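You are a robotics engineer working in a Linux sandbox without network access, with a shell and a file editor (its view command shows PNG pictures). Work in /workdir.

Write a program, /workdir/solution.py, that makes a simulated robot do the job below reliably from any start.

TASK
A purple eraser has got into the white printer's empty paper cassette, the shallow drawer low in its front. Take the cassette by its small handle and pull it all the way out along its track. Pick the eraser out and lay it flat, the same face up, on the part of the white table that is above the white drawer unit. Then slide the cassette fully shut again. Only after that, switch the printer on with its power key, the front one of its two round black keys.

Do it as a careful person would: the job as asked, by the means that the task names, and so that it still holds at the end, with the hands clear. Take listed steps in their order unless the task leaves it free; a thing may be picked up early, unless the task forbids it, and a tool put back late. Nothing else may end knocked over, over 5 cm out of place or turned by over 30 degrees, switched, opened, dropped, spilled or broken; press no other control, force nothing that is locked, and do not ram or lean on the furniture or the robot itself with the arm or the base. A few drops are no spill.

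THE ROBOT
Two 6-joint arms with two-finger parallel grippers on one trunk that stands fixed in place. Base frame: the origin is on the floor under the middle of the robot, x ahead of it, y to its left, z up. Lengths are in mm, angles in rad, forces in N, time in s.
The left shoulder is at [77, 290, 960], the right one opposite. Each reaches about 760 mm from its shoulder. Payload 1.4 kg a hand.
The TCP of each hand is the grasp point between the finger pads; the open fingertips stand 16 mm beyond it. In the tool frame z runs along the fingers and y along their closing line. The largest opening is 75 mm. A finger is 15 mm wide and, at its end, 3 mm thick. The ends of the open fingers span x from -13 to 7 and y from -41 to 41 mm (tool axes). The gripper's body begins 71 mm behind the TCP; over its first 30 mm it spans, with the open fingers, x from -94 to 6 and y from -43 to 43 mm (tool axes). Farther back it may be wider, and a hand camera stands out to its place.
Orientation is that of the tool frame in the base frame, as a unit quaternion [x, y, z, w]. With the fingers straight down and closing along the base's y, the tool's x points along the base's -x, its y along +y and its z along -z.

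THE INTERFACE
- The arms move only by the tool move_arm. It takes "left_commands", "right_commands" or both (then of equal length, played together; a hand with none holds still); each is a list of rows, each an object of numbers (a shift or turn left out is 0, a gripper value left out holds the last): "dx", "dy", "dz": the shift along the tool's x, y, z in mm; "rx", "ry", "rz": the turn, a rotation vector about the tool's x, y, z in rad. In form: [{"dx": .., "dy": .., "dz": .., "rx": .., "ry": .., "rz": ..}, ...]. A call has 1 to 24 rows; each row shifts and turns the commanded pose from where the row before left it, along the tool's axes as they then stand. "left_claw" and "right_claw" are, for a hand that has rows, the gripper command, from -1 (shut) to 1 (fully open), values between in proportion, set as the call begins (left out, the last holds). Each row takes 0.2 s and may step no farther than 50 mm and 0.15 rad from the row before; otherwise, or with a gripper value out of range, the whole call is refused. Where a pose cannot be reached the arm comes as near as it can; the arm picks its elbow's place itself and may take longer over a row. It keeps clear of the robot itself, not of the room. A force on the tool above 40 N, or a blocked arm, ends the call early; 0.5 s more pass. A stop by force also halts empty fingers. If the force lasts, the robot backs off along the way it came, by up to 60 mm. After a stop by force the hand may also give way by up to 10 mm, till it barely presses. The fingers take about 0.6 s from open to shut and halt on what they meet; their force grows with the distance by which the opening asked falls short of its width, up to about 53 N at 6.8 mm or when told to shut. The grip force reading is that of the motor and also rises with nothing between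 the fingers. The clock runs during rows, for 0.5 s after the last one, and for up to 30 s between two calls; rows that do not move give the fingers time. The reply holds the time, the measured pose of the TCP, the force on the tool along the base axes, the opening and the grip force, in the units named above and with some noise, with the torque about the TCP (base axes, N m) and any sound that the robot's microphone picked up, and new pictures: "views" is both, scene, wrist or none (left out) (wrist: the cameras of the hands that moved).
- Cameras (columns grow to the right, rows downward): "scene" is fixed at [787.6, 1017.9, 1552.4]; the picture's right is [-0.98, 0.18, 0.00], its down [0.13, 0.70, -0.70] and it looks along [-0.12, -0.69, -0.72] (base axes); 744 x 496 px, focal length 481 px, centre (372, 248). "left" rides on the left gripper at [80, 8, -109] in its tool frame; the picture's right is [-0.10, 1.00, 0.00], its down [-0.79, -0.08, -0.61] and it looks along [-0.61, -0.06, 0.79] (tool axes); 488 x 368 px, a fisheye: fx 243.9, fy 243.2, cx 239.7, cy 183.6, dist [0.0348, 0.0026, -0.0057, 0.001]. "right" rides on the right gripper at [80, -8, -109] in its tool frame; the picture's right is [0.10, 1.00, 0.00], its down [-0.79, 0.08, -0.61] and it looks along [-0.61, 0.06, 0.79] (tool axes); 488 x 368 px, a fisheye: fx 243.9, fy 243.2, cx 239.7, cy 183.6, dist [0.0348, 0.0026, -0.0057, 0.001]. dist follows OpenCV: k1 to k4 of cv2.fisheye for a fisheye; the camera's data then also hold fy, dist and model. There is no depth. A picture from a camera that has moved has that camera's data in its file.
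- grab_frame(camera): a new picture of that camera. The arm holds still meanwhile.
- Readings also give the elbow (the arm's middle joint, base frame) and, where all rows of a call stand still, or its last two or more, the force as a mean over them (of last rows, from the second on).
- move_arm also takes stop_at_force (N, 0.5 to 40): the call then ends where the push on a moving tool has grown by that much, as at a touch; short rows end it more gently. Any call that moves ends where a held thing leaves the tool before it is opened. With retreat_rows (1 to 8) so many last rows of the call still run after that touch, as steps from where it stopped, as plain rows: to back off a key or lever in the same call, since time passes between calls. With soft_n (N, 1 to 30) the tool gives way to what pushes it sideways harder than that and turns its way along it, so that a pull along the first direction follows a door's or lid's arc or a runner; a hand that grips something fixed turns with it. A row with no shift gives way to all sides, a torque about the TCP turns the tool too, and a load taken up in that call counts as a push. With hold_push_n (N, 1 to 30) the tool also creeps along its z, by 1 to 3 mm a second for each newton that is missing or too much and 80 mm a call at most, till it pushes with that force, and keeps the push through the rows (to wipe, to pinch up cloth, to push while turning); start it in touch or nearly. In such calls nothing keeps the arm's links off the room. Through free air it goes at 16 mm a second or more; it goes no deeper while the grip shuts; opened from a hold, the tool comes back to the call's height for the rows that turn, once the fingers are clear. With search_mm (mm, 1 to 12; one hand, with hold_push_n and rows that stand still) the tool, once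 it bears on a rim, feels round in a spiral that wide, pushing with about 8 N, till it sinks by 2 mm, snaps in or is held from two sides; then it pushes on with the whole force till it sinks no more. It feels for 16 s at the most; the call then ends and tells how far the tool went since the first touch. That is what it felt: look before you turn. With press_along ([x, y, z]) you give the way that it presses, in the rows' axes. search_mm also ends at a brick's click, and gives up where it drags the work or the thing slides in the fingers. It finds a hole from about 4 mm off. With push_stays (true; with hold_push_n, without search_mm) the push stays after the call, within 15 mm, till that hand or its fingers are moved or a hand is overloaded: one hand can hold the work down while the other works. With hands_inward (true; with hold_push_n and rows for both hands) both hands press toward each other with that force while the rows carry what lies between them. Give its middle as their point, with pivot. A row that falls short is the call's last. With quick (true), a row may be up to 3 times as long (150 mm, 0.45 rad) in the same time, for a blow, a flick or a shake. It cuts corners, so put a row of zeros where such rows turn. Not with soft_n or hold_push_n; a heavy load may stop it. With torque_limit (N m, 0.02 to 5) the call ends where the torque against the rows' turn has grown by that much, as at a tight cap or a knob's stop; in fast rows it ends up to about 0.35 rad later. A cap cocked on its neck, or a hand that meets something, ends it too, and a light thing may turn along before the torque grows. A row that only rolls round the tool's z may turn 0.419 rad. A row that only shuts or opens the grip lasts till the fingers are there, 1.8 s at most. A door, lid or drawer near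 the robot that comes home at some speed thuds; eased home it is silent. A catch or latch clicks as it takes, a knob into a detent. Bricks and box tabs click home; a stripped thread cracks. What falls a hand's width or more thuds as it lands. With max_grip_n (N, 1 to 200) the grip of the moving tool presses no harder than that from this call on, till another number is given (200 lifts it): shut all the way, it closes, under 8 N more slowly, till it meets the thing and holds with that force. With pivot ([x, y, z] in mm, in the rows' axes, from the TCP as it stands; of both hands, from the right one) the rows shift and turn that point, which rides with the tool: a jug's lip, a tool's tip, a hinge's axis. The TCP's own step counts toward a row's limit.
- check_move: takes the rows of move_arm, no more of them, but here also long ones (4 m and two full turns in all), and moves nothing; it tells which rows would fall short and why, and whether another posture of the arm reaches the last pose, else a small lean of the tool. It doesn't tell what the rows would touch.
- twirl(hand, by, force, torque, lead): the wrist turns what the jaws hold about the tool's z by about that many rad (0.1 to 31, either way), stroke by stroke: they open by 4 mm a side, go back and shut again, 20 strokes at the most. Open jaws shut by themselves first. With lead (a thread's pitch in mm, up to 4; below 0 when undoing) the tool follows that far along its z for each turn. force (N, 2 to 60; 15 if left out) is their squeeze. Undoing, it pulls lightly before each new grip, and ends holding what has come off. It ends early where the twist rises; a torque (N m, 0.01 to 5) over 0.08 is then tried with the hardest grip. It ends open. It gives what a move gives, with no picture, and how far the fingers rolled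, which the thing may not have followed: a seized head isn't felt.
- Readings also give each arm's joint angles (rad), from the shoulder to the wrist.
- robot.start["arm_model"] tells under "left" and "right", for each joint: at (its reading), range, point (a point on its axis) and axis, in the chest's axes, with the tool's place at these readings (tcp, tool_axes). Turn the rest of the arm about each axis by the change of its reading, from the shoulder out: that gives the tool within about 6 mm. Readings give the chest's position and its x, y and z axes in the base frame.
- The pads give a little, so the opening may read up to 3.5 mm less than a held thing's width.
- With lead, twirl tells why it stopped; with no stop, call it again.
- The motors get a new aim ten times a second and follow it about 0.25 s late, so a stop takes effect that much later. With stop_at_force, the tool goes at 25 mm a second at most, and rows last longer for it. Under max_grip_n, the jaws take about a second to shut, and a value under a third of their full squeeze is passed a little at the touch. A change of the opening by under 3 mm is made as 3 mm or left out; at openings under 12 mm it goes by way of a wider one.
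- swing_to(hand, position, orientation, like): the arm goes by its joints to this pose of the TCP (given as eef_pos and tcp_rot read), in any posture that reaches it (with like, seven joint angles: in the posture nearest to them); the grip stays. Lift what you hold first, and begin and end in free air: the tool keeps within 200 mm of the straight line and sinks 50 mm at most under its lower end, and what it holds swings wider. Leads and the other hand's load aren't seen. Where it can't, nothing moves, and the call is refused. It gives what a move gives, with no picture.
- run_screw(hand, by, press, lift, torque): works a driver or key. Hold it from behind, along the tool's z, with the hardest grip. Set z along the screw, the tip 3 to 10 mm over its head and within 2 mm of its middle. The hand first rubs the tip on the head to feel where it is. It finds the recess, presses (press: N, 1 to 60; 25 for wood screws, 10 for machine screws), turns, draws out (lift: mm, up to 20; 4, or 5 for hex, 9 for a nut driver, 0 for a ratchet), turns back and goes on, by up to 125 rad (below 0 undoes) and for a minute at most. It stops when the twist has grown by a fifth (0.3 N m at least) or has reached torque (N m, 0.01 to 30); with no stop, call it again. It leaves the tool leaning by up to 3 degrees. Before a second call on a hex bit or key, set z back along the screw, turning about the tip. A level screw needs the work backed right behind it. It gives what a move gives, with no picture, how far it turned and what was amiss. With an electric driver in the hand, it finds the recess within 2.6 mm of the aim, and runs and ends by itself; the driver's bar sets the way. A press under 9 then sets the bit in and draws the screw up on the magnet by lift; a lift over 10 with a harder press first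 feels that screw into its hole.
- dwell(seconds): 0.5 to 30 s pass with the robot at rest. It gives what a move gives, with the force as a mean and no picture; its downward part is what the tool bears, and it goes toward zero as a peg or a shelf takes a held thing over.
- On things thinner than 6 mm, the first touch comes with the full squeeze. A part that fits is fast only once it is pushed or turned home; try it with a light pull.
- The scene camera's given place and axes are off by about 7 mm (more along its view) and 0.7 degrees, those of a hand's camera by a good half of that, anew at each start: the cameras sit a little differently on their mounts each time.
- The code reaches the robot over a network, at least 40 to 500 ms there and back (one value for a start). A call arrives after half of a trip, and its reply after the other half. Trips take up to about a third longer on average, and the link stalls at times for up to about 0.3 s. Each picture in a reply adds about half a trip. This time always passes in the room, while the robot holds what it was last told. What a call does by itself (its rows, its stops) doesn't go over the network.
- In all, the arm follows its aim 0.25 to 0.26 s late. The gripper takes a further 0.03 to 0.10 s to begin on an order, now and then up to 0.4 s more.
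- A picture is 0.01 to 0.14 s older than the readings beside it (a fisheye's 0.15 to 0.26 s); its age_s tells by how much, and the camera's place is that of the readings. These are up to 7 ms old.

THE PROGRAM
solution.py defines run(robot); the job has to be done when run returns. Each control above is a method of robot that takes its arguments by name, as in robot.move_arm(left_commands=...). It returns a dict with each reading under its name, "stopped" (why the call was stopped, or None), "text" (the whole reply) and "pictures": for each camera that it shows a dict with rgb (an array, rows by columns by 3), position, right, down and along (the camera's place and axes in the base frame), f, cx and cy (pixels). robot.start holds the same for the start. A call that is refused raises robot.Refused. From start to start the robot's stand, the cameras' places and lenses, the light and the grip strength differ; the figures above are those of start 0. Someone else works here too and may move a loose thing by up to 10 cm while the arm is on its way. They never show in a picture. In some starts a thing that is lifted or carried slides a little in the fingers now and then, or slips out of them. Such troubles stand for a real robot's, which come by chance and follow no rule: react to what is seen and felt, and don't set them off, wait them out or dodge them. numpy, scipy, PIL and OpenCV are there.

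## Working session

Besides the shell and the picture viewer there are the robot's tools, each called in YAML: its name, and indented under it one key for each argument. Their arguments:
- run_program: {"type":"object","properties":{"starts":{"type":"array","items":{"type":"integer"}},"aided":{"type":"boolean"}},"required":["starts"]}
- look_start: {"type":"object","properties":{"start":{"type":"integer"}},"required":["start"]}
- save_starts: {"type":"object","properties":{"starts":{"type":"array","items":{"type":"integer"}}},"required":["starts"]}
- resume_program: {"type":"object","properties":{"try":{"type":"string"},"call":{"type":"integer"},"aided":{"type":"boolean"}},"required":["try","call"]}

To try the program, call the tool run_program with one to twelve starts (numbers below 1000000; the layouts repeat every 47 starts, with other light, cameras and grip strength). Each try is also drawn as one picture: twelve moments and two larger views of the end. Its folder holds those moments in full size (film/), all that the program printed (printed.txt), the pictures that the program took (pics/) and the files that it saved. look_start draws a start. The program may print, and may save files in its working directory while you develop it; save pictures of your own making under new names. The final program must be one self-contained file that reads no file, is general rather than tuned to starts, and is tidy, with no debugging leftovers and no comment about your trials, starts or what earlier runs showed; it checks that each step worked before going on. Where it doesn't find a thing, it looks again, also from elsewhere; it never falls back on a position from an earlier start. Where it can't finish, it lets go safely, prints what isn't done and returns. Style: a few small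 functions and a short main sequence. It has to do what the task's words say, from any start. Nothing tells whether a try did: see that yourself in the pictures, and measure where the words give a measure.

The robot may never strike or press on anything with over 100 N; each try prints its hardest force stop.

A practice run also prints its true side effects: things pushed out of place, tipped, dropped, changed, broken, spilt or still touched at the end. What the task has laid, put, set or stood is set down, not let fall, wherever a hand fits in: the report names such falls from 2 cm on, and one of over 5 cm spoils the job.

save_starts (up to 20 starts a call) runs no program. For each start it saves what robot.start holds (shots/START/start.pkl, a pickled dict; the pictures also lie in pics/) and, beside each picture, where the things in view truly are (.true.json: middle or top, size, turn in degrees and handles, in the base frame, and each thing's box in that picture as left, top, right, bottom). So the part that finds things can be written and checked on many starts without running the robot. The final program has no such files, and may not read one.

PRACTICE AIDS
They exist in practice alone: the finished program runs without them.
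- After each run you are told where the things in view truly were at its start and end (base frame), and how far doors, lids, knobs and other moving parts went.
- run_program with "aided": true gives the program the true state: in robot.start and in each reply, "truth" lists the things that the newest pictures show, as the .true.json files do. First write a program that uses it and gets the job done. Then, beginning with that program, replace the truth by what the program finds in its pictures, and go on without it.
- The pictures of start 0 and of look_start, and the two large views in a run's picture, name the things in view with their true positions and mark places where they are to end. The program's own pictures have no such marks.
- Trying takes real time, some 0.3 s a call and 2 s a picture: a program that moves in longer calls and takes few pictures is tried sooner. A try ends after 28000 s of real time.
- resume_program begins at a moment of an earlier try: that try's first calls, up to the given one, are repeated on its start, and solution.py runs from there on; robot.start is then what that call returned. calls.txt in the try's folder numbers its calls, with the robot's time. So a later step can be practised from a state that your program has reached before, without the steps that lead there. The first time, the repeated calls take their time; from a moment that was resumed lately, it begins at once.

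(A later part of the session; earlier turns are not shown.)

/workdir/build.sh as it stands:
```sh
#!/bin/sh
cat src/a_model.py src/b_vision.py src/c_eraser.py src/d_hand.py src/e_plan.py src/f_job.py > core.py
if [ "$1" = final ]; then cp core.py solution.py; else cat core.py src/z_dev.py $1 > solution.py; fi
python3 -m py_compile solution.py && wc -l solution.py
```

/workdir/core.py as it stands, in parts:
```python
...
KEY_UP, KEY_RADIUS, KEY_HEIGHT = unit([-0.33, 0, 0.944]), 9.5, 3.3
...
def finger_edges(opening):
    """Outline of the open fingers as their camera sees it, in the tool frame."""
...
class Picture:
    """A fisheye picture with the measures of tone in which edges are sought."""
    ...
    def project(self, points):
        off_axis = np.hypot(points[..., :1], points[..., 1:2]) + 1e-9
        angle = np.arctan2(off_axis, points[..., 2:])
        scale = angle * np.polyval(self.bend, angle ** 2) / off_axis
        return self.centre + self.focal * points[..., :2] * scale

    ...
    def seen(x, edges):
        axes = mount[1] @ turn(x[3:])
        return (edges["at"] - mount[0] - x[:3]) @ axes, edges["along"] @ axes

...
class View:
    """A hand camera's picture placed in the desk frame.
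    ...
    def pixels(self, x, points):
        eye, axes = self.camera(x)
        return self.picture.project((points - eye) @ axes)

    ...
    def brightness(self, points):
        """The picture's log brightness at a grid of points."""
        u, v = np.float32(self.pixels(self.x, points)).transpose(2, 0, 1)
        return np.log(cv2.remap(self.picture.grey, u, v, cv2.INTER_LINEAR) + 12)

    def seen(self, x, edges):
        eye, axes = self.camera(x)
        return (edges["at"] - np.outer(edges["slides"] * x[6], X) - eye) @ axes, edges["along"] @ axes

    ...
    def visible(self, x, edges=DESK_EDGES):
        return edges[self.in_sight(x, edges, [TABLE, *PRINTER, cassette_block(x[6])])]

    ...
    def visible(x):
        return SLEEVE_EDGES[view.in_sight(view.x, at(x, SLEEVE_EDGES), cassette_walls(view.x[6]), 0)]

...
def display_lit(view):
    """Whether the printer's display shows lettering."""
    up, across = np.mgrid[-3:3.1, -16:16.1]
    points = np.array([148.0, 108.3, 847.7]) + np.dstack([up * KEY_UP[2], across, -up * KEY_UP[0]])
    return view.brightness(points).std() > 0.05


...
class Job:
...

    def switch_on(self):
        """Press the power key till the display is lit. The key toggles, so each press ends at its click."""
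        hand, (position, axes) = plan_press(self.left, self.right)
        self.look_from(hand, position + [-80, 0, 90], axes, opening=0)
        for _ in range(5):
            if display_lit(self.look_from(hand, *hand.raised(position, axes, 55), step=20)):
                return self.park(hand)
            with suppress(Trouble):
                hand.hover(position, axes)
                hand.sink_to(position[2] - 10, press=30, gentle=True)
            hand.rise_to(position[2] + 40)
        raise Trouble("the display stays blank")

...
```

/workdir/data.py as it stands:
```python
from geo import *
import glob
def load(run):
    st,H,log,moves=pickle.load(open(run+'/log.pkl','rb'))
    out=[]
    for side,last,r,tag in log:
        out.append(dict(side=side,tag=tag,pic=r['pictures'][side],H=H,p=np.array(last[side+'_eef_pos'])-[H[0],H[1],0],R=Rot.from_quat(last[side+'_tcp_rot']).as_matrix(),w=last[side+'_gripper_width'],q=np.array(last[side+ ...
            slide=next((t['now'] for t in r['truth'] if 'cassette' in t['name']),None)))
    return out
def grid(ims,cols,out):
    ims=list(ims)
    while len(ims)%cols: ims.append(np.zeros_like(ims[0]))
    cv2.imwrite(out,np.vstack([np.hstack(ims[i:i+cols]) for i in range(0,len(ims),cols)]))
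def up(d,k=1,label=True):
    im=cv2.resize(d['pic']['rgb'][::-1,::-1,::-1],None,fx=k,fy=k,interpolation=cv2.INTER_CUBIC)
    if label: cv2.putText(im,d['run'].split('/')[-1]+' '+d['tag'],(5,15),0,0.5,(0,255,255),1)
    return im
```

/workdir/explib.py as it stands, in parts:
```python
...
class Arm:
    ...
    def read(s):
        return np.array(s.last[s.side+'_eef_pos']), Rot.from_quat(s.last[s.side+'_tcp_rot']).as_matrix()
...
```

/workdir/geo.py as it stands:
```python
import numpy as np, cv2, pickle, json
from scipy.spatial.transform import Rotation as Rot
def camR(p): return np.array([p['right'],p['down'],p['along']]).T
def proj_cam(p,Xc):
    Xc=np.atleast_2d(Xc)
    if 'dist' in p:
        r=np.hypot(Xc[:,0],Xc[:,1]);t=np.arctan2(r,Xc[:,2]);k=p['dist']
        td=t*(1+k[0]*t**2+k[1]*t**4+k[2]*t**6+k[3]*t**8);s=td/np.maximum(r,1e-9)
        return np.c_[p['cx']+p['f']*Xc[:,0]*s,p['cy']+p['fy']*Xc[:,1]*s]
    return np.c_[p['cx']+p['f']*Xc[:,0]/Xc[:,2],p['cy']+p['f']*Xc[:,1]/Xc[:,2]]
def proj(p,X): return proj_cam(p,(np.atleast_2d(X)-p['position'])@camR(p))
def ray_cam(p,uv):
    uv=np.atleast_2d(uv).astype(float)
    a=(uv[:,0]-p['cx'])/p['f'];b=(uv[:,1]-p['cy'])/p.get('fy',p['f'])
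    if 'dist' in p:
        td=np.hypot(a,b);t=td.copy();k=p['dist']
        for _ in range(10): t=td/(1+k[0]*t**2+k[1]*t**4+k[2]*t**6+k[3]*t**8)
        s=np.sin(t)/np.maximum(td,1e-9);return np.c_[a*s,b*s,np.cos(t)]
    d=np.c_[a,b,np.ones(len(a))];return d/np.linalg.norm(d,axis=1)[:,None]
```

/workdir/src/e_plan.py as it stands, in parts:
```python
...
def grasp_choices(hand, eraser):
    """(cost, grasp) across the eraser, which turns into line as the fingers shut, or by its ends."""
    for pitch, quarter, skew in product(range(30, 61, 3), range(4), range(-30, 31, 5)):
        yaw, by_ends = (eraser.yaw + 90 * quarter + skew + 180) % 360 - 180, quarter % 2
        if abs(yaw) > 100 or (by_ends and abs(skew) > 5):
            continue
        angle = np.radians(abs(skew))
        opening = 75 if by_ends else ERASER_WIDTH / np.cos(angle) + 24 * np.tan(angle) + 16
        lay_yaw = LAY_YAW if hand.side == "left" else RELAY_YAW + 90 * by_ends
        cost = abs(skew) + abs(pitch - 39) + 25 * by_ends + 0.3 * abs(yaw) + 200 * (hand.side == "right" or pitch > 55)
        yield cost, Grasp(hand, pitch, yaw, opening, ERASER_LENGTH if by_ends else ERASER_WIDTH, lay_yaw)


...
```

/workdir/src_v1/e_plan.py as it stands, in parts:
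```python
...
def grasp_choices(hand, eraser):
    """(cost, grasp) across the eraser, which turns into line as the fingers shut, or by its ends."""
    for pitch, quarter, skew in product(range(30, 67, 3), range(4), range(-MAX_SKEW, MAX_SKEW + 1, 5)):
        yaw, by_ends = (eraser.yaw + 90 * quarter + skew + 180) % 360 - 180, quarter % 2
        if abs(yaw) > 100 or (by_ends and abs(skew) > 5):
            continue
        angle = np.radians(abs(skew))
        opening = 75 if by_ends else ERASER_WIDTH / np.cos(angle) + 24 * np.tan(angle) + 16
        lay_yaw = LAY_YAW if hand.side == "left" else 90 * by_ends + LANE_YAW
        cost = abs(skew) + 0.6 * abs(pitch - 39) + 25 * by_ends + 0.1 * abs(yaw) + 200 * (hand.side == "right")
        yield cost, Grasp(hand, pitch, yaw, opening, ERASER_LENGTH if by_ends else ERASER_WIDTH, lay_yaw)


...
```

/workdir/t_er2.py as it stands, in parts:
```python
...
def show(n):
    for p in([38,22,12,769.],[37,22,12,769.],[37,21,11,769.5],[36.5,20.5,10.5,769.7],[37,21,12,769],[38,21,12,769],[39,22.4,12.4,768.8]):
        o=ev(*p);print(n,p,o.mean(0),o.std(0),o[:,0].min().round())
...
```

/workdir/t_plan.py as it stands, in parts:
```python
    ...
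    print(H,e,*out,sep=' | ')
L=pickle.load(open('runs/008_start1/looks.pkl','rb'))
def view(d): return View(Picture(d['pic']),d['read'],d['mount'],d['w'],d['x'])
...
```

View /workdir/pics/show.png

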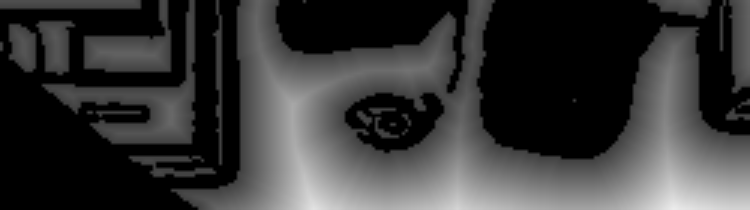

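```bash
cd /workdir && python3 - <<'E'
def sub(path, old, new):
    s=open(path).read(); assert s.count(old)==1,(path,old,s.count(old)); open(path,'w').write(s.replace(old,new))
sub('src/e_plan.py','200 * (hand.side == "right")','200 * (hand.side == "right" or pitch > 55)')
sub('src/e_plan.py','range(30, 64, 3)','range(30, 61, 3)')
E
./build.sh && python3 t_plan.py | head -15
```

```text
958 solution.py
(666, -83) | -12 | right p42 y0 o75 (1s) | left p51 y-40 o38 (0s) | key left 66 0.74
(666, -83) | 0 | right p39 y0 o75 (1s) | left p48 y-40 o38 (0s) | key left 66 0.89
(666, -83) | 12 | left p54 y-5 o75 (1s) | left p45 y-40 o38 (0s) | key left 66 1.02
(616, -83) | -12 | left p51 y0 o75 (0s) | left p39 y-40 o38 (0s) | key left 60 1.08
(616, -83) | 0 | left p48 y0 o75 (0s) | left p39 y-40 o38 (0s) | key left 57 1.08
(616, -83) | 12 | left p45 y0 o75 (0s) | left p39 y-40 o38 (0s) | key left 54 1.09
(566, -133) | -12 | left p54 y0 o75 (0s) | left p39 y-40 o38 (0s) | key right 48 1.09
(566, -133) | 0 | left p51 y0 o75 (0s) | left p39 y-40 o38 (0s) | key right 45 1.08
(566, -133) | 12 | left p48 y0 o75 (0s) | left p39 y-40 o38 (0s) | key right 42 1.06
(666, -133) | -12 | right p39 y0 o75 (1s) | left p60 y-40 o38 (1s) | key right 66 0.74
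(666, -133) | 0 | right p39 y0 o75 (1s) | left p57 y-40 o38 (1s) | key right 66 0.89
(666, -133) | 12 | right p39 y0 o75 (1s) | left p54 y-40 o38 (0s) | key right 66 1.01
(616, -133) | -12 | right p39 y0 o75 (1s) | left p48 y-40 o38 (0s) | key right 60 1.07
(616, -133) | 0 | left p54 y-70 o48 (1s) | left p45 y-40 o38 (0s) | key right 57 1.08
(616, -133) | 12 | left p54 y-75 o45 (1s) | left p42 y-40 o38 (0s) | key right 54 1.09
```

run_program:
  starts: [100,101,102,103,104]

```text
start 100: the program ran to its end; ended at 86 s after 59 calls; force stops 0; side effects: none; picture: runs/010_start100/film.png
truly, at the start (base frame, mm): printer paper cassette middle [700.0, -83.0, 770.0], slid to 0.0 (shut 0.0, open 125.0); white table top [700.0, 430.0, 757.0], turned -90.0 degrees; printer power key middle [674.0, 25.0, 817.0], slid to -0.0 (shut 0.0, open 2.0); hole punch lever middle [660.0, 212.0, 815.0], turned to -0.0 degrees (shut 0.0, open 16.0); hole punch middle [670.0, 210.0, 776.0], turned -100.0 degrees; roll end cap middle [532.0, -502.0, 908.0], turned -90.0 degrees
truly, at the end (base frame, mm): printer paper cassette middle [700.0, -83.0, 770.0], slid to 0.0 (shut 0.0, open 125.0); white table top [700.0, 430.0, 757.0], turned -90.0 degrees; printer power key middle [674.0, 25.0, 817.0], slid to -0.0 (shut 0.0, open 2.0); roll end cap middle [532.0, -502.0, 908.0], turned -90.0 degrees; roll end cap middle [534.0, -554.0, 909.0], turned -90.0 degrees; hole punch lever middle [660.0, 212.0, 815.0], turned to -0.0 degrees (shut 0.0, open 16.0); roll end cap middle [531.0, -636.0, 917.0], turned -90.0 degrees; hole punch middle [670.0, 210.0, 776.0], turned -100.0 degrees; roll end cap middle [529.0, -641.0, 857.0], turned -90.0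 degrees; glitter gold vinyl roll middle [696.0, -502.0, 908.0], turned -90.0 degrees; printer lid middle [734.0, -220.0, 842.0], turned to -0.0 degrees (shut 0.0, open 85.0); pale vinyl roll middle [713.0, -501.0, 965.0], turned -90.0 degrees; pearl vinyl roll middle [718.0, -502.0, 1018.0], turned -90.0 degrees; roll end cap middle [532.0, -690.0, 973.0], turned -90.0 degrees; matt red vinyl roll middle [708.0, -505.0, 851.0], turned -90.0 degrees
truly, parts that move: printer paper cassette slides from 0 (shut) to 125 (open) mm: 0 at the start, 0 to 0 on the way, 0 at the end; printer power key slides from 0 (shut) to 2 (open) mm: -0 at the start, -0 to -0 on the way, -0 at the end; hole punch lever turns from 0 (shut) to 16 (open) degrees: -0 at the start, -0 to -0 on the way, -0 at the end; printer print key slides from 0 (shut) to 2 (open) mm: -0 at the start, -0 to -0 on the way, -0 at the end; printer lid turns from 0 (shut) to 85 (open) degrees: -0 at the start, -0 to -0 on the way, -0 at the end; stapler arm turns from 0 (shut) to 9 (open) degrees: -0 at the start, -0 to -0 on the way, -0 at the end; top white drawer unit drawer slides from 0 (shut) to 265 (open) mm: 0 at the start, 0 to 0 on the way, 0 at the end
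trouble: the handle was missed
trouble: the handle was missed
trouble: the handle was missed
trouble: the handle was missed
trouble: the cassette stands 125 mm short of its stop
Stopped because the cassette stands 125 mm short of its stop. Not done: pull the cassette out, lay the eraser on the table, shut the cassette, switch the printer on

start 101: the program ran to its end; ended at 161 s after 112 calls; force stops 0; side effects: none; picture: runs/010_start101/film.png
truly, at the start (base frame, mm): printer paper cassette middle [650.0, -133.0, 770.0], slid to 0.0 (shut 0.0, open 125.0); white table top [650.0, 380.0, 757.0], turned -90.0 degrees; printer power key middle [624.0, -25.0, 817.0], slid to -0.0 (shut 0.0, open 2.0); printer print key middle [664.0, -25.0, 831.0], slid to -0.0 (shut 0.0, open 2.0); hole punch lever middle [610.0, 162.0, 815.0], turned to -0.0 degrees (shut 0.0, open 16.0); printer lid middle [684.0, -270.0, 842.0], turned to -0.0 degrees (shut 0.0, open 85.0); roll end cap middle [482.0, -552.0, 908.0], turned -90.0 degrees
truly, at the end (base frame, mm): printer paper cassette middle [650.0, -133.0, 770.0], slid to 0.3 (shut 0.0, open 125.0); eraser middle [557.0, 386.0, 763.0], turned 0.0 degrees; white table top [650.0, 380.0, 757.0], turned -90.0 degrees; printer power key middle [624.0, -25.0, 817.0], slid to -0.0 (shut 0.0, open 2.0); roll end cap middle [482.0, -552.0, 908.0], turned -90.0 degrees; roll end cap middle [484.0, -604.0, 909.0], turned -90.0 degrees; hole punch lever middle [610.0, 162.0, 815.0], turned to -0.0 degrees (shut 0.0, open 16.0); printer lid middle [684.0, -270.0, 842.0], turned to -0.0 degrees (shut 0.0, open 85.0); hole punch middle [620.0, 160.0, 776.0], turned -100.0 degrees; glitter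 gold vinyl roll middle [646.0, -552.0, 908.0], turned -90.0 degrees; stapler arm middle [700.0, 348.0, 798.0], turned to -0.0 degrees (shut 0.0, open 9.0); pale vinyl roll middle [663.0, -551.0, 965.0], turned -90.0 degrees; roll end cap middle [481.0, -686.0, 917.0], turned -90.0 degrees; transfer printer middle [695.0, -244.0, 813.0], turned -90.0 degrees; pearl vinyl roll middle [668.0, -552.0, 1018.0], turned -90.0 degrees; matt red vinyl roll middle [658.0, -555.0, 851.0], turned -90.0 degrees
truly, parts that move: printer paper cassette slides from 0 (shut) to 125 (open) mm: 0 at the start, 0 to 125 on the way, 0.3 at the end; printer power key slides from 0 (shut) to 2 (open) mm: -0 at the start, -0 to -0 on the way, -0 at the end; printer print key slides from 0 (shut) to 2 (open) mm: -0 at the start, -0 to -0 on the way, -0 at the end; hole punch lever turns from 0 (shut) to 16 (open) degrees: -0 at the start, -0 to -0 on the way, -0 at the end; printer lid turns from 0 (shut) to 85 (open) degrees: -0 at the start, -0 to -0 on the way, -0 at the end; stapler arm turns from 0 (shut) to 9 (open) degrees: -0 at the start, -0 to -0 on the way, -0 at the end; top white drawer unit drawer slides from 0 (shut) to 265 (open) mm: 0 at the start, 0 to 0 on the way, 0 at the end; swatch book cover turns from 0 (shut) to 180 (open) degrees: -0 at the start, -0 to -0 on the way, -0 at the end

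start 102: the program ran to its end; ended at 233 s after 148 calls; force stops 0; side effects: none; picture: runs/010_start102/film.png
truly, at the start (base frame, mm): printer paper cassette middle [750.0, -133.0, 770.0], slid to 0.0 (shut 0.0, open 125.0); white table top [750.0, 380.0, 757.0], turned -90.0 degrees; printer power key middle [724.0, -25.0, 817.0], slid to -0.0 (shut 0.0, open 2.0); roll end cap middle [582.0, -552.0, 908.0], turned -90.0 degrees; roll end cap middle [584.0, -604.0, 909.0], turned -90.0 degrees; roll end cap middle [581.0, -686.0, 917.0], turned -90.0 degrees; roll end cap middle [579.0, -691.0, 857.0], turned -90.0 degrees; roll end cap middle [582.0, -740.0, 973.0], turned -90.0 degrees; hole punch lever middle [710.0, 162.0, 815.0], turned to -0.0 degrees (shut 0.0, open 16.0); roll end cap middle [586.0, -746.0, 911.0], turned -90.0 degrees; roll end cap middle [592.0, -744.0, 1027.0], turned -90.0 degrees
truly, at the end (base frame, mm): printer paper cassette middle [750.0, -133.0, 770.0], slid to 0.2 (shut 0.0, open 125.0); eraser middle [660.0, 400.0, 763.0], turned 0.0 degrees; white table top [750.0, 380.0, 757.0], turned -90.0 degrees; printer power key middle [724.0, -25.0, 817.0], slid to -0.0 (shut 0.0, open 2.0); roll end cap middle [582.0, -552.0, 908.0], turned -90.0 degrees; roll end cap middle [584.0, -604.0, 909.0], turned -90.0 degrees; hole punch lever middle [710.0, 162.0, 815.0], turned to -0.0 degrees (shut 0.0, open 16.0)
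truly, parts that move: printer paper cassette slides from 0 (shut) to 125 (open) mm: 0 at the start, 0 to 125 on the way, 0.2 at the end; printer power key slides from 0 (shut) to 2 (open) mm: -0 at the start, -0 to -0 on the way, -0 at the end; hole punch lever turns from 0 (shut) to 16 (open) degrees: -0 at the start, -0 to -0 on the way, -0 at the end; printer print key slides from 0 (shut) to 2 (open) mm: -0 at the start, -0 to -0 on the way, -0 at the end; printer lid turns from 0 (shut) to 85 (open) degrees: -0 at the start, -0 to -0 on the way, -0 at the end; stapler arm turns from 0 (shut) to 9 (open) degrees: -0 at the start, -0 to -0 on the way, -0 at the end; top white drawer unit drawer slides from 0 (shut) to 265 (open) mm: 0 at the start, 0 to 0 on the way, 0 at the end; swatch book cover turns from 0 (shut) to 180 (open) degrees: -0 at the start, -0 to -0 on the way, -0 at the end

start 103: the program ran to its end; ended at 161 s after 112 calls; force stops 0; side effects: none; picture: runs/010_start103/film.png
truly, at the start (base frame, mm): printer paper cassette middle [700.0, -133.0, 770.0], slid to 0.0 (shut 0.0, open 125.0); white table top [700.0, 380.0, 757.0], turned -90.0 degrees; printer power key middle [674.0, -25.0, 817.0], slid to -0.0 (shut 0.0, open 2.0); roll end cap middle [532.0, -552.0, 908.0], turned -90.0 degrees; printer lid middle [734.0, -270.0, 842.0], turned to -0.0 degrees (shut 0.0, open 85.0); hole punch lever middle [660.0, 162.0, 815.0], turned to -0.0 degrees (shut 0.0, open 16.0); roll end cap middle [534.0, -604.0, 909.0], turned -90.0 degrees
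truly, at the end (base frame, mm): printer paper cassette middle [700.0, -133.0, 770.0], slid to 0.1 (shut 0.0, open 125.0); eraser middle [623.0, 390.0, 763.0], turned 0.0 degrees; white table top [700.0, 380.0, 757.0], turned -90.0 degrees; printer power key middle [674.0, -25.0, 817.0], slid to -0.0 (shut 0.0, open 2.0); roll end cap middle [532.0, -552.0, 908.0], turned -90.0 degrees; roll end cap middle [534.0, -604.0, 909.0], turned -90.0 degrees; hole punch lever middle [660.0, 162.0, 815.0], turned to -0.0 degrees (shut 0.0, open 16.0); printer lid middle [734.0, -270.0, 842.0], turned to -0.0 degrees (shut 0.0, open 85.0); hole punch middle [670.0, 160.0, 776.0], turned -100.0 degrees; roll end cap middle [531.0, -686.0, 917.0], turned -90.0 degrees; glitter gold vinyl roll middle [696.0, -552.0, 908.0], turned -90.0 degrees; roll end cap middle [529.0, -691.0, 857.0], turned -90.0 degrees
truly, parts that move: printer paper cassette slides from 0 (shut) to 125 (open) mm: 0 at the start, 0 to 125 on the way, 0.1 at the end; printer power key slides from 0 (shut) to 2 (open) mm: -0 at the start, -0 to -0 on the way, -0 at the end; printer lid turns from 0 (shut) to 85 (open) degrees: -0 at the start, -0 to -0 on the way, -0 at the end; hole punch lever turns from 0 (shut) to 16 (open) degrees: -0 at the start, -0 to -0 on the way, -0 at the end; printer print key slides from 0 (shut) to 2 (open) mm: -0 at the start, -0 to -0 on the way, -0 at the end; stapler arm turns from 0 (shut) to 9 (open) degrees: -0 at the start, -0 to -0 on the way, -0 at the end; top white drawer unit drawer slides from 0 (shut) to 265 (open) mm: 0 at the start, 0 to 0 on the way, 0 at the end; swatch book cover turns from 0 (shut) to 180 (open) degrees: -0 at the start, -0 to -0 on the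 way, -0 at the end

start 104: the program ran to its end; ended at 397 s after 296 calls; force stops 0; side effects: none; picture: runs/010_start104/film.png
truly, at the start (base frame, mm): printer paper cassette middle [750.0, -83.0, 770.0], slid to 0.0 (shut 0.0, open 125.0); white table top [750.0, 430.0, 757.0], turned -90.0 degrees; printer power key middle [724.0, 25.0, 817.0], slid to -0.0 (shut 0.0, open 2.0)
truly, at the end (base frame, mm): printer paper cassette middle [750.0, -83.0, 770.0], slid to 0.0 (shut 0.0, open 125.0); eraser middle [658.0, 457.0, 763.0], turned 0.0 degrees; white table top [750.0, 430.0, 757.0], turned -90.0 degrees; printer power key middle [724.0, 25.0, 817.0], slid to -0.0 (shut 0.0, open 2.0); roll end cap middle [582.0, -502.0, 908.0], turned -90.0 degrees; roll end cap middle [584.0, -554.0, 909.0], turned -90.0 degrees; hole punch lever middle [710.0, 212.0, 815.0], turned to -0.0 degrees (shut 0.0, open 16.0); roll end cap middle [581.0, -636.0, 917.0], turned -90.0 degrees; roll end cap middle [579.0, -641.0, 857.0], turned -90.0 degrees
truly, parts that move: printer paper cassette slides from 0 (shut) to 125 (open) mm: 0 at the start, 0 to 125 on the way, 0 at the end; printer power key slides from 0 (shut) to 2 (open) mm: -0 at the start, -0 to 0.7 on the way, -0 at the end; hole punch lever turns from 0 (shut) to 16 (open) degrees: -0 at the start, -0 to -0 on the way, -0 at the end; printer print key slides from 0 (shut) to 2 (open) mm: -0 at the start, -0 to -0 on the way, -0 at the end; printer lid turns from 0 (shut) to 85 (open) degrees: -0 at the start, -0 to -0 on the way, -0 at the end; stapler arm turns from 0 (shut) to 9 (open) degrees: -0 at the start, -0 to -0 on the way, -0 at the end; top white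 drawer unit drawer slides from 0 (shut) to 265 (open) mm: 0 at the start, 0 to 0 on the way, 0 at the end; swatch book cover turns from 0 (shut) to 180 (open) degrees: -0 at the start, -0 to -0 on the way, -0 at the end
trouble: the display stays blank
Stopped because the display stays blank. Not done: switch the printer on
```

```bash
cd /workdir && cat > lg.sh <<'E'
#!/bin/sh
# usage: lg.sh run pattern
grep -E "$2" runs/$1/dev.txt | sed -E 's/\[ +/[/g; s/ +\]/]/g; s/ +/ /g; s/\.([] ])/\1/g; s/np.float64//g; s/array//g' | cut -c1-${3:-170}
E
chmod +x lg.sh; ./lg.sh 010_start100 "." | sed -n '1,34p'; for s in 101 102 103 104; do echo == $s; ./lg.sh 010_start$s "LIT|PRESS|PLAN|UNIT|click|TROUB" 120; done
cat > t_disp.py <<'E'
import pickle,sys,cv2,glob,numpy as np
from core import *
from data import grid
def view(d): return View(Picture(d['pic']),d['read'],d['mount'],d['w'],d['x'])
ims=[]
for run in sys.argv[1:]:
  for i,d in enumerate(pickle.load(open(run+'/looks.pkl','rb'))):
    if 'switch_on' not in d['who']: continue
    v=view(d)
    up,across=np.mgrid[14:-14:-.2,30:-30:-.2]
    pts=np.array([148.0,108.3,847.7])+np.dstack([up*KEY_UP[2],across,-up*KEY_UP[0]])
    px=np.float32(v.pixels(v.x,pts)); im=cv2.remap(d['pic']['rgb'][:,:,::-1].copy(),px[...,0],px[...,1],cv2.INTER_CUBIC)
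    up, across = np.mgrid[-3:3.1, -16:16.1]
    b=v.brightness(np.array([148.0, 108.3, 847.7]) + np.dstack([up * KEY_UP[2], across, -up * KEY_UP[0]]))
    cv2.putText(im,f"{run[-3:]} {i} {b.std():.3f} {display_lit(v)}",(3,14),0,.5,(0,255,255)); ims.append(im)
grid(ims,5,'pics/show.png')
E
python3 t_disp.py runs/010_start10[1-4]
```

```text
1.4 l park<find_printer cmd [27.2 152 -19.2] got [31.8 150.5 -16.7] at [332.8 298.5 959.8] F [0 -1 -1] w 75.0 0.0 el 1.953 
4.9 r find_printer cmd [36.8 116.5 -123.8] got [145.7 95.9 -72.8] at [440.5 -59.7 938.8] F [-1 -1 2] w 75.0 0.0 el 2.026 
 LOOK 0 True 187.0 0.81 x [-599.9 65.3 -9.7] [0.3 0.8 -2.4] -0.4 moved [-599.9 65.3 -9.7] [0.3 0.8 -2.4]
8.7 l find_unit cmd [6.1 16.5 -9.9] got [5.7 16.5 -11.4] at [-261.4 380.3 948.4] F [5 -1 2] w 75.0 0.0 el 2.056 
 LOOK 1 True 119.0 0.86 x [-615.7 81.6 -4.5] [1.2 1.9 -2.9] 0.8 moved [-15.8 16.3 -4.5] [1.2 1.9 -2.9]
 UNIT 429.92620108962717
12.0 l find_spot cmd [181.7 23.8 -65.1] got [183.5 32.5 -36.8] at [-93.8 429.1 907] F [-8 -1 0] w 75.0 0.0 el 1.761 
 LOOK 2 True 154.0 0.76 x [-616.5 81.5 -5.2] [1.6 2.6 -2.4] -0.1 moved [-0.8 -0.1 -0.7] [0.4 0.7 0.5]
15.1 l park<set_cassette cmd [-197.1 -41.9 20.7] got [-185 -47.7 46.4] at [-279.6 381.5 952.7] F [5 1 2] w 75.0 0.0 el 1.991 
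16.1 r set_cassette cmd [68.9 -5.7 -24] got [65.2 -9.5 -26.1] at [-93.8 -3.5 902.2] F [-6 -1 -0] w 75.0 0.0 el 1.986 
17.7 r look_from<look_at_handle cmd [30.5 3.3 -62.6] got [30.1 7.2 -63.1] at [-63.7 3.7 839.1] F [-4 -1 2] w 18.4 0.0 el 1.936 
 LOOK 3 True 172.0 0.84 x [-601.1 67.7 -10.7] [0.5 0.9 -2.1] 0.0 moved [-1.2 2.4 -1] [0.2 0.1 0.2]
20.0 r look_from<look_at_handle cmd [33.1 -6.1 -30.4] got [32.7 -6.3 -28.6] at [-32.2 -0.2 809.6] F [-8 -2 3] w 18.4 0.1 el 1.822 
 LOOK 4 True 126.0 0.8 x [-601.3 68.1 -11] [0.5 1 -2.2] -0.0 moved [-0.2 0.3 -0.3] [0 0 -0.1]
22.6 r take_handle<set_cassette cmd [9.8 -0.2 -10.8] got [10.6 -1 -9.9] at [-21.8 -0.8 799.5] F [-5 -1 2] w 18.4 0.2 el 1.777 
23.9 r take_handle<set_cassette cmd [7.7 0.8 -9.4] got [7.7 1.3 -8.9] at [-14.1 0.5 790.6] F [-6 -2 3] w 18.4 0.0 el 1.742 
25.0 r take_handle<set_cassette cmd [5.7 -0.5 -6.1] got [8.4 0.1 -4.9] at [-5.7 0.6 785.7] F [-5 -2 2] w 18.4 0.0 el 1.702 
25.9 r take_handle<set_cassette cmd [1.5 -0.6 -5.5] got [1.4 -0.7 -6] at [-4.3 -0.1 779.7] F [-7 -3 4] w 18.4 0.1 el 1.689 
27.7 r grip<take_handle cmd [0 0 0] got [0.4 0.2 -0.5] at [-3.9 0.1 779.2] F [-3 -1 2] w 0.0 40.1 el 1.688 
 TROUBLE the handle was missed
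30.4 r grip<set_cassette cmd [0 0 0] got [-0.3 0.8 0.5] at [-4.2 0.9 779.7] F [-0 -0 -0] w 19.0 0.0 el 1.688 
31.8 r set_cassette cmd [-17.7 -0 17.7] got [-15.6 -2.2 9.1] at [-19.8 -1.3 788.8] F [4 1 -1] w 19.0 0.1 el 1.765 
32.9 r look_from<look_at_handle cmd [-29.6 1.2 36.7] got [-28.6 3.1 38] at [-48.4 1.8 826.8] F [6 2 -3] w 19.0 0.0 el 1.892 
 LOOK 5 True 132.0 0.8 x [-600.4 65.7 -11.8] [0.5 1.1 -2.3] 0.1 moved [0.9 -2.4 -0.8] [-0 0.1 -0]
35.0 r look_from<look_at_handle cmd [15.7 0.9 -17.6] got [15.4 2.2 -6.8] at [-32.2 1.3 818.6] F [-2 0 1] w 19.0 0.1 el 1.822 
 LOOK 6 True 163.0 0.83 x [-601.2 67.9 -11.1] [0.6 0.9 -2] -0.0 moved [-0.8 2.2 0.7] [0.1 -0.2 0.3]
37.8 r take_handle<set_cassette cmd [10.4 -3.4 -20.1] got [6.8 -5.5 -22.6] at [-26.1 -2.1 796.1] F [-8 -2 3] w 19.0 0.1 el 1.791 
39.1 r take_handle<set_cassette cmd [12 2 -6] got [12.5 2.7 -5.2] at [-13.6 0.6 790.9] F [-4 -2 1] w 19.0 0.1 el 1.733 
40.1 r take_handle<set_cassette cmd [5.1 -0.6 -6.5] got [4.7 -1.7 -7.9] at [-8.9 -1.1 783] F [-4 -1 2] w 19.0 0.0 el 1.714 
41.0 r take_handle<set_cassette cmd [4.7 1.1 -2.8] got [6.5 2 -0.2] at [-2.4 0.9 782.8] F [-2 -0 2] w 19.0 0.1 el 1.681 
42.8 r grip<take_handle cmd [0 0 0] got [0.2 0.4 0.3] at [-2.2 1.3 783.1] F [-4 -2 2] w 0.0 40.1 el 1.677 
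 TROUBLE the handle was missed
45.5 r grip<set_cassette cmd [0 0 0] got [-0.5 1.1 0.2] at [-2.7 2.4 783.3] F [-1 -1 0] w 19.0 0.1 el 1.677 
46.9 r set_cassette cmd [-17.7 -0 17.7] got [-15.8 -3.2 4.8] at [-18.5 -0.8 788.1] F [5 1 -2] w 19.0 0.1 el 1.752 
== 101
 UNIT 433.13394582766335
 PLAN left [48 -89.2 38 22 0] spot [-5 533.1 757]
133.3 r run_cassette<set_cassette cmd [4 -0 0] got [3.9 0.1 -0.1] at [-1.8 -1.5 781.3] F [-6 -2 3] w 5.3 52.0 el 2.046 c
 PRESS right [55.7 107.1 832.9] 42
 LIT True
== 102
 UNIT 434.5805622625443
 PLAN right [39 0.3 75 62 50] spot [-5 534.6 757]
 PLAN left [57 -39.5 38 22 0] spot [-5 534.6 757]
209.5 r run_cassette<set_cassette cmd [4 -0 0] got [3.8 0.1 -0.1] at [-2.8 -0.1 781.7] F [-8 -3 2] w 5.5 50.7 el 1.382 c
 PRESS right [50.1 104.8 830.2] 69
 LIT True
== 103
 UNIT 438.09073999931746
 PLAN left [54 -69.9 48.1 22 0] spot [-5 528.1 757]
133.1 r run_cassette<set_cassette cmd [4 0 0] got [4.8 -0.1 -0.1] at [-3.2 -0.1 781.3] F [-6 -1 2] w 5.4 52.0 el 1.658 c
 PRESS right [51.8 105.5 831.4] 60
 LIT True
== 104
 UNIT 437.73698522653365
 PLAN right [42 1.2 75 62 50] spot [-5 547.7 757]
 PLAN left [48 -41.2 38 22 0] spot [-5 547.7 757]
214.2 r run_cassette<set_cassette cmd [4 0 0] got [4.1 -0.2 0.3] at [-3.2 1.2 781.7] F [-6 -1 1] w 5.4 58.8 el 1.19 clic
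 PRESS left [50.1 111.2 830.2] 69
 LIT False
258.3 l sink_to<switch_on cmd [-0.5 0.2 -3] got [0 0 -0.4] at [55.3 109.8 830.8] F [-4 2 3] w 0.0 43.6 el 0.955 click
 LIT False
 LIT False
 LIT False
 LIT False
 TROUBLE the display stays blank
```

View /workdir/pics/show.png

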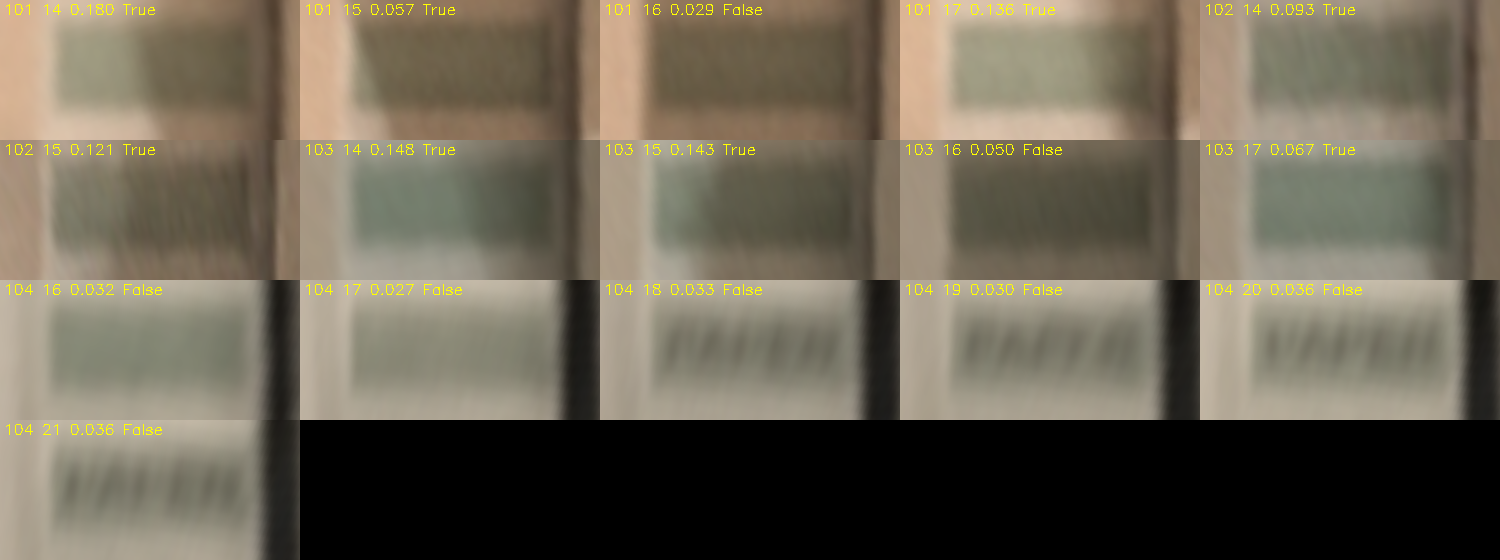

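```bash
cd /workdir && ./lg.sh 010_start104 "switch_on|LOOK (1[6-9]|2)" 135 | sed -n '1,42p' | sed 's/w 0.0 [0-9.]* //; s/<switch_on//'; cat > t_ov.py <<'E'
import sys,pickle,cv2,numpy as np
from core import *
from data import grid
k=float(sys.argv[2]); ims=[]
for a in sys.argv[3:]:
    run,i=a.split(':'); d=pickle.load(open('runs/'+run+'/looks.pkl','rb'))[int(i)]
    v=View(Picture(d['pic']),d['read'],d['mount'],d['w'],d['x'])
    im=cv2.resize(d['pic']['rgb'][:,:,::-1],None,fx=k,fy=k,interpolation=cv2.INTER_CUBIC)
    for p in v.picture.project(v.seen(v.x,v.visible(v.x))[0]): cv2.circle(im,tuple(np.int32((p+.5)*k)),1,(0,0,255),-1)
    for p in v.picture.project((finger_edges(d['w'])['at']-d['mount'][0])@d['mount'][1]): cv2.circle(im,tuple(np.int32((p+.5)*k)),1,(0,255,0),-1)
    im=im[::-1,::-1].copy(); cv2.putText(im,f"{a} {d['who']} ms {d['mshare']:.2f} {d['mount'][0].round(1)}",(5,15),0,0.45,(0,255,255),1); ims.append(im)
grid(ims,int(sys.argv[1]),'pics/show.png')
E
python3 t_ov.py 2 1.5 010_start100:0 010_start100:4 010_start101:0 010_start101:4
```

```text
 LOOK 2 True 121.0 0.67 x [-667.7 83.9 2.2] [-2.5 0.5 -0.3] 0.1 moved [5 -2.1 -6.4] [-0 0.1 -1.4]
230.1 l look_from cmd [285.9 -209.7 -190.2] got [304.2 -270.7 -48.3] at [-32.6 115.7 920.1] F [-3 2 2] el 1.471 
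 LOOK 16 True 114.0 0.66 x [-666.2 90.5 -3.6] [-0.6 1.2 -1.3] 0.5 moved [0.9 0.7 -5.4] [2.1 0.8 -0.8]
233.4 l look_from cmd [87.7 -7.3 -33] got [89.1 -12.2 -26.8] at [57.4 103.9 888.1] F [-15 6 2] el 0.958 
 LOOK 17 True 97.0 0.73 x [-666.1 88.3 -4.9] [-0.3 1.1 -1.9] 0.4 moved [0.2 -2.2 -1.3] [0.3 -0.2 -0.6]
235.8 l line_up cmd [-0.8 6.1 0.4] got [0.7 4 -1.7] at [58.8 105.9 885.8] F [6 -4 -1] el 0.956 
236.8 l line_up cmd [-1.6 2.2 0.3] got [-4.4 1.6 -11.1] at [54.4 107.5 874.7] F [-3 1 -1] el 0.981 
237.8 l line_up cmd [1.7 1 0.2] got [0.4 1.9 -1] at [54.8 109.4 873.7] F [1 -1 -1] el 0.981 
238.8 l line_up cmd [1.2 -0.8 0.2] got [1.1 0.6 1.7] at [55.9 110 875.4] F [-4 1 -1] el 0.976 
239.8 l line_up cmd [0.3 -1.5 0.2] got [1.8 -1.1 5.1] at [57.7 108.9 880.5] F [5 -2 -0] el 0.967 
241.0 l sink_to cmd [-1.4 0.6 -13.3] got [-0.4 0 -3.6] at [57.3 108.9 876.9] F [-10 4 2] el 0.97 
242.2 l sink_to cmd [-1.2 0.5 -11.2] got [-1.3 0.7 -13.2] at [56 109.6 863.7] F [-2 0 1] el 0.97 
243.2 l sink_to cmd [-0.4 0.2 -3.3] got [-1 1.2 -3.8] at [55 110.8 859.9] F [-7 3 2] el 0.969 
244.2 l sink_to cmd [-0.2 0.1 -1.7] got [-0.3 -0.6 -1.2] at [54.7 110.2 858.7] F [-4 1 2] el 0.969 
245.4 l sink_to cmd [-1.6 0.7 -12.3] got [-0.7 0.4 -10.6] at [54 110.6 848.1] F [-4 2 1] el 0.965 
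246.4 l sink_to cmd [-0.9 0.4 -5.9] got [-0.1 0.8 -2.9] at [53.9 111.4 845.2] F [-2 0 2] el 0.965 
247.4 l sink_to cmd [-0.6 0.3 -4.2] got [-1.3 -1.3 -3.8] at [52.6 110.1 841.4] F [2 -0 1] el 0.967 
248.4 l sink_to cmd [-0.5 0.2 -3] got [-0.3 0.8 -3] at [52.3 110.9 838.4] F [-1 1 1] el 0.967 
249.4 l sink_to cmd [-0.5 0.2 -3] got [-0.4 0.5 -3.4] at [51.9 111.4 835] F [-2 1 2] el 0.969 
250.4 l sink_to cmd [-0.5 0.2 -3] got [-0.3 0.3 -2.6] at [51.6 111.7 832.4] F [-12 5 4] el 0.967 
251.4 l sink_to cmd [-0.5 0.2 -3] got [0.8 -0.3 0.3] at [52.4 111.4 832.7] F [-7 3 3] el 0.962 
252.4 l sink_to cmd [-0.5 0.2 -3] got [0.5 -0.4 0.2] at [52.9 111 832.9] F [-5 3 2] el 0.962 
253.4 l sink_to cmd [-0.5 0.2 -3] got [0.3 -0.5 -0.5] at [53.2 110.5 832.4] F [-12 6 4] el 0.96 
254.3 l sink_to cmd [-0.5 0.2 -3] got [1.3 -0.6 -0.1] at [54.5 109.9 832.3] F [-7 3 2] el 0.956 
255.3 l sink_to cmd [-0.5 0.2 -3] got [0.2 -0.3 -0.4] at [54.7 109.6 831.9] F [-4 1 2] el 0.955 
256.3 l sink_to cmd [-0.5 0.2 -3] got [0.5 0.1 -0.4] at [55.2 109.7 831.5] F [-8 4 4] el 0.955 
257.3 l sink_to cmd [-0.5 0.2 -3] got [0.1 0.1 -0.3] at [55.3 109.8 831.2] F [-7 3 4] el 0.955 
258.3 l sink_to cmd [-0.5 0.2 -3] got [0 0 -0.4] at [55.3 109.8 830.8] F [-4 2 3] el 0.955 click
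260.1 l rise_to cmd [6.2 -2.7 39.5] got [-0.2 -0.9 2.7] at [55.1 108.9 833.5] F [3 -1 -3] el 0.948 
261.7 l rise_to cmd [5.6 -2.5 36.8] got [3.7 0.7 30.6] at [58.8 109.6 864.1] F [10 -4 -4] el 0.949 
262.7 l rise_to cmd [0.7 -0.3 6.1] got [-1 -0.9 0.8] at [57.8 108.7 864.9] F [2 -1 -2] el 0.948 
263.6 l rise_to cmd [0.6 -0.3 5.3] got [0.5 -0.8 5.2] at [58.3 107.9 870.1] F [10 -4 -3] el 0.948 
264.6 l look_from cmd [-1.2 0.2 15.5] got [1.3 -0.5 19.3] at [59.6 107.4 889.4] F [9 -4 -1] el 0.956 
 LOOK 18 True 91.0 0.72 x [-665 89.2 -4.7] [-0.4 1 -1.9] 0.1 moved [1.1 0.9 0.3] [-0.1 -0 -0]
267.1 l line_up cmd [-2.3 -0.8 0.4] got [-1.5 -1.2 0.5] at [58.1 107.6 887.9] F [12 -5 -3] el 0.97 
268.4 l sink_to cmd [-1.6 0.7 -17.8] got [0.2 1.9 -2.9] at [58.3 109.5 885] F [0 0 1] el 0.974 
269.9 l sink_to cmd [-1.5 0.7 -16.1] got [-2.5 -0.4 -6.2] at [55.8 109.1 878.8] F [-3 1 2] el 0.984 
271.2 l sink_to cmd [-1.3 0.6 -12.4] got [-1.9 1.3 -13.7] at [53.9 110.4 865.1] F [4 -2 1] el 0.991 
272.2 l sink_to cmd [-0.5 0.2 -4.2] got [-0.1 1.3 -3.4] at [53.8 111.7 861.7] F [-5 2 2] el 0.991 
273.2 l sink_to cmd [-0.4 0.2 -3] got [-0.8 -0.5 -3.5] at [53 111.2 858.2] F [-2 1 0] el 0.991 
274.2 l line_up cmd [1.2 -1.8 0.1] got [-0.6 -0.8 -5.3] at [52.4 110.4 852.9] F [-7 3 2] el 0.988 
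275.4 l sink_to cmd [-1.2 0.5 -8.8] got [-1.2 0.5 -10] at [51.2 110.9 842.9] F [-6 3 2] el 0.981 
```

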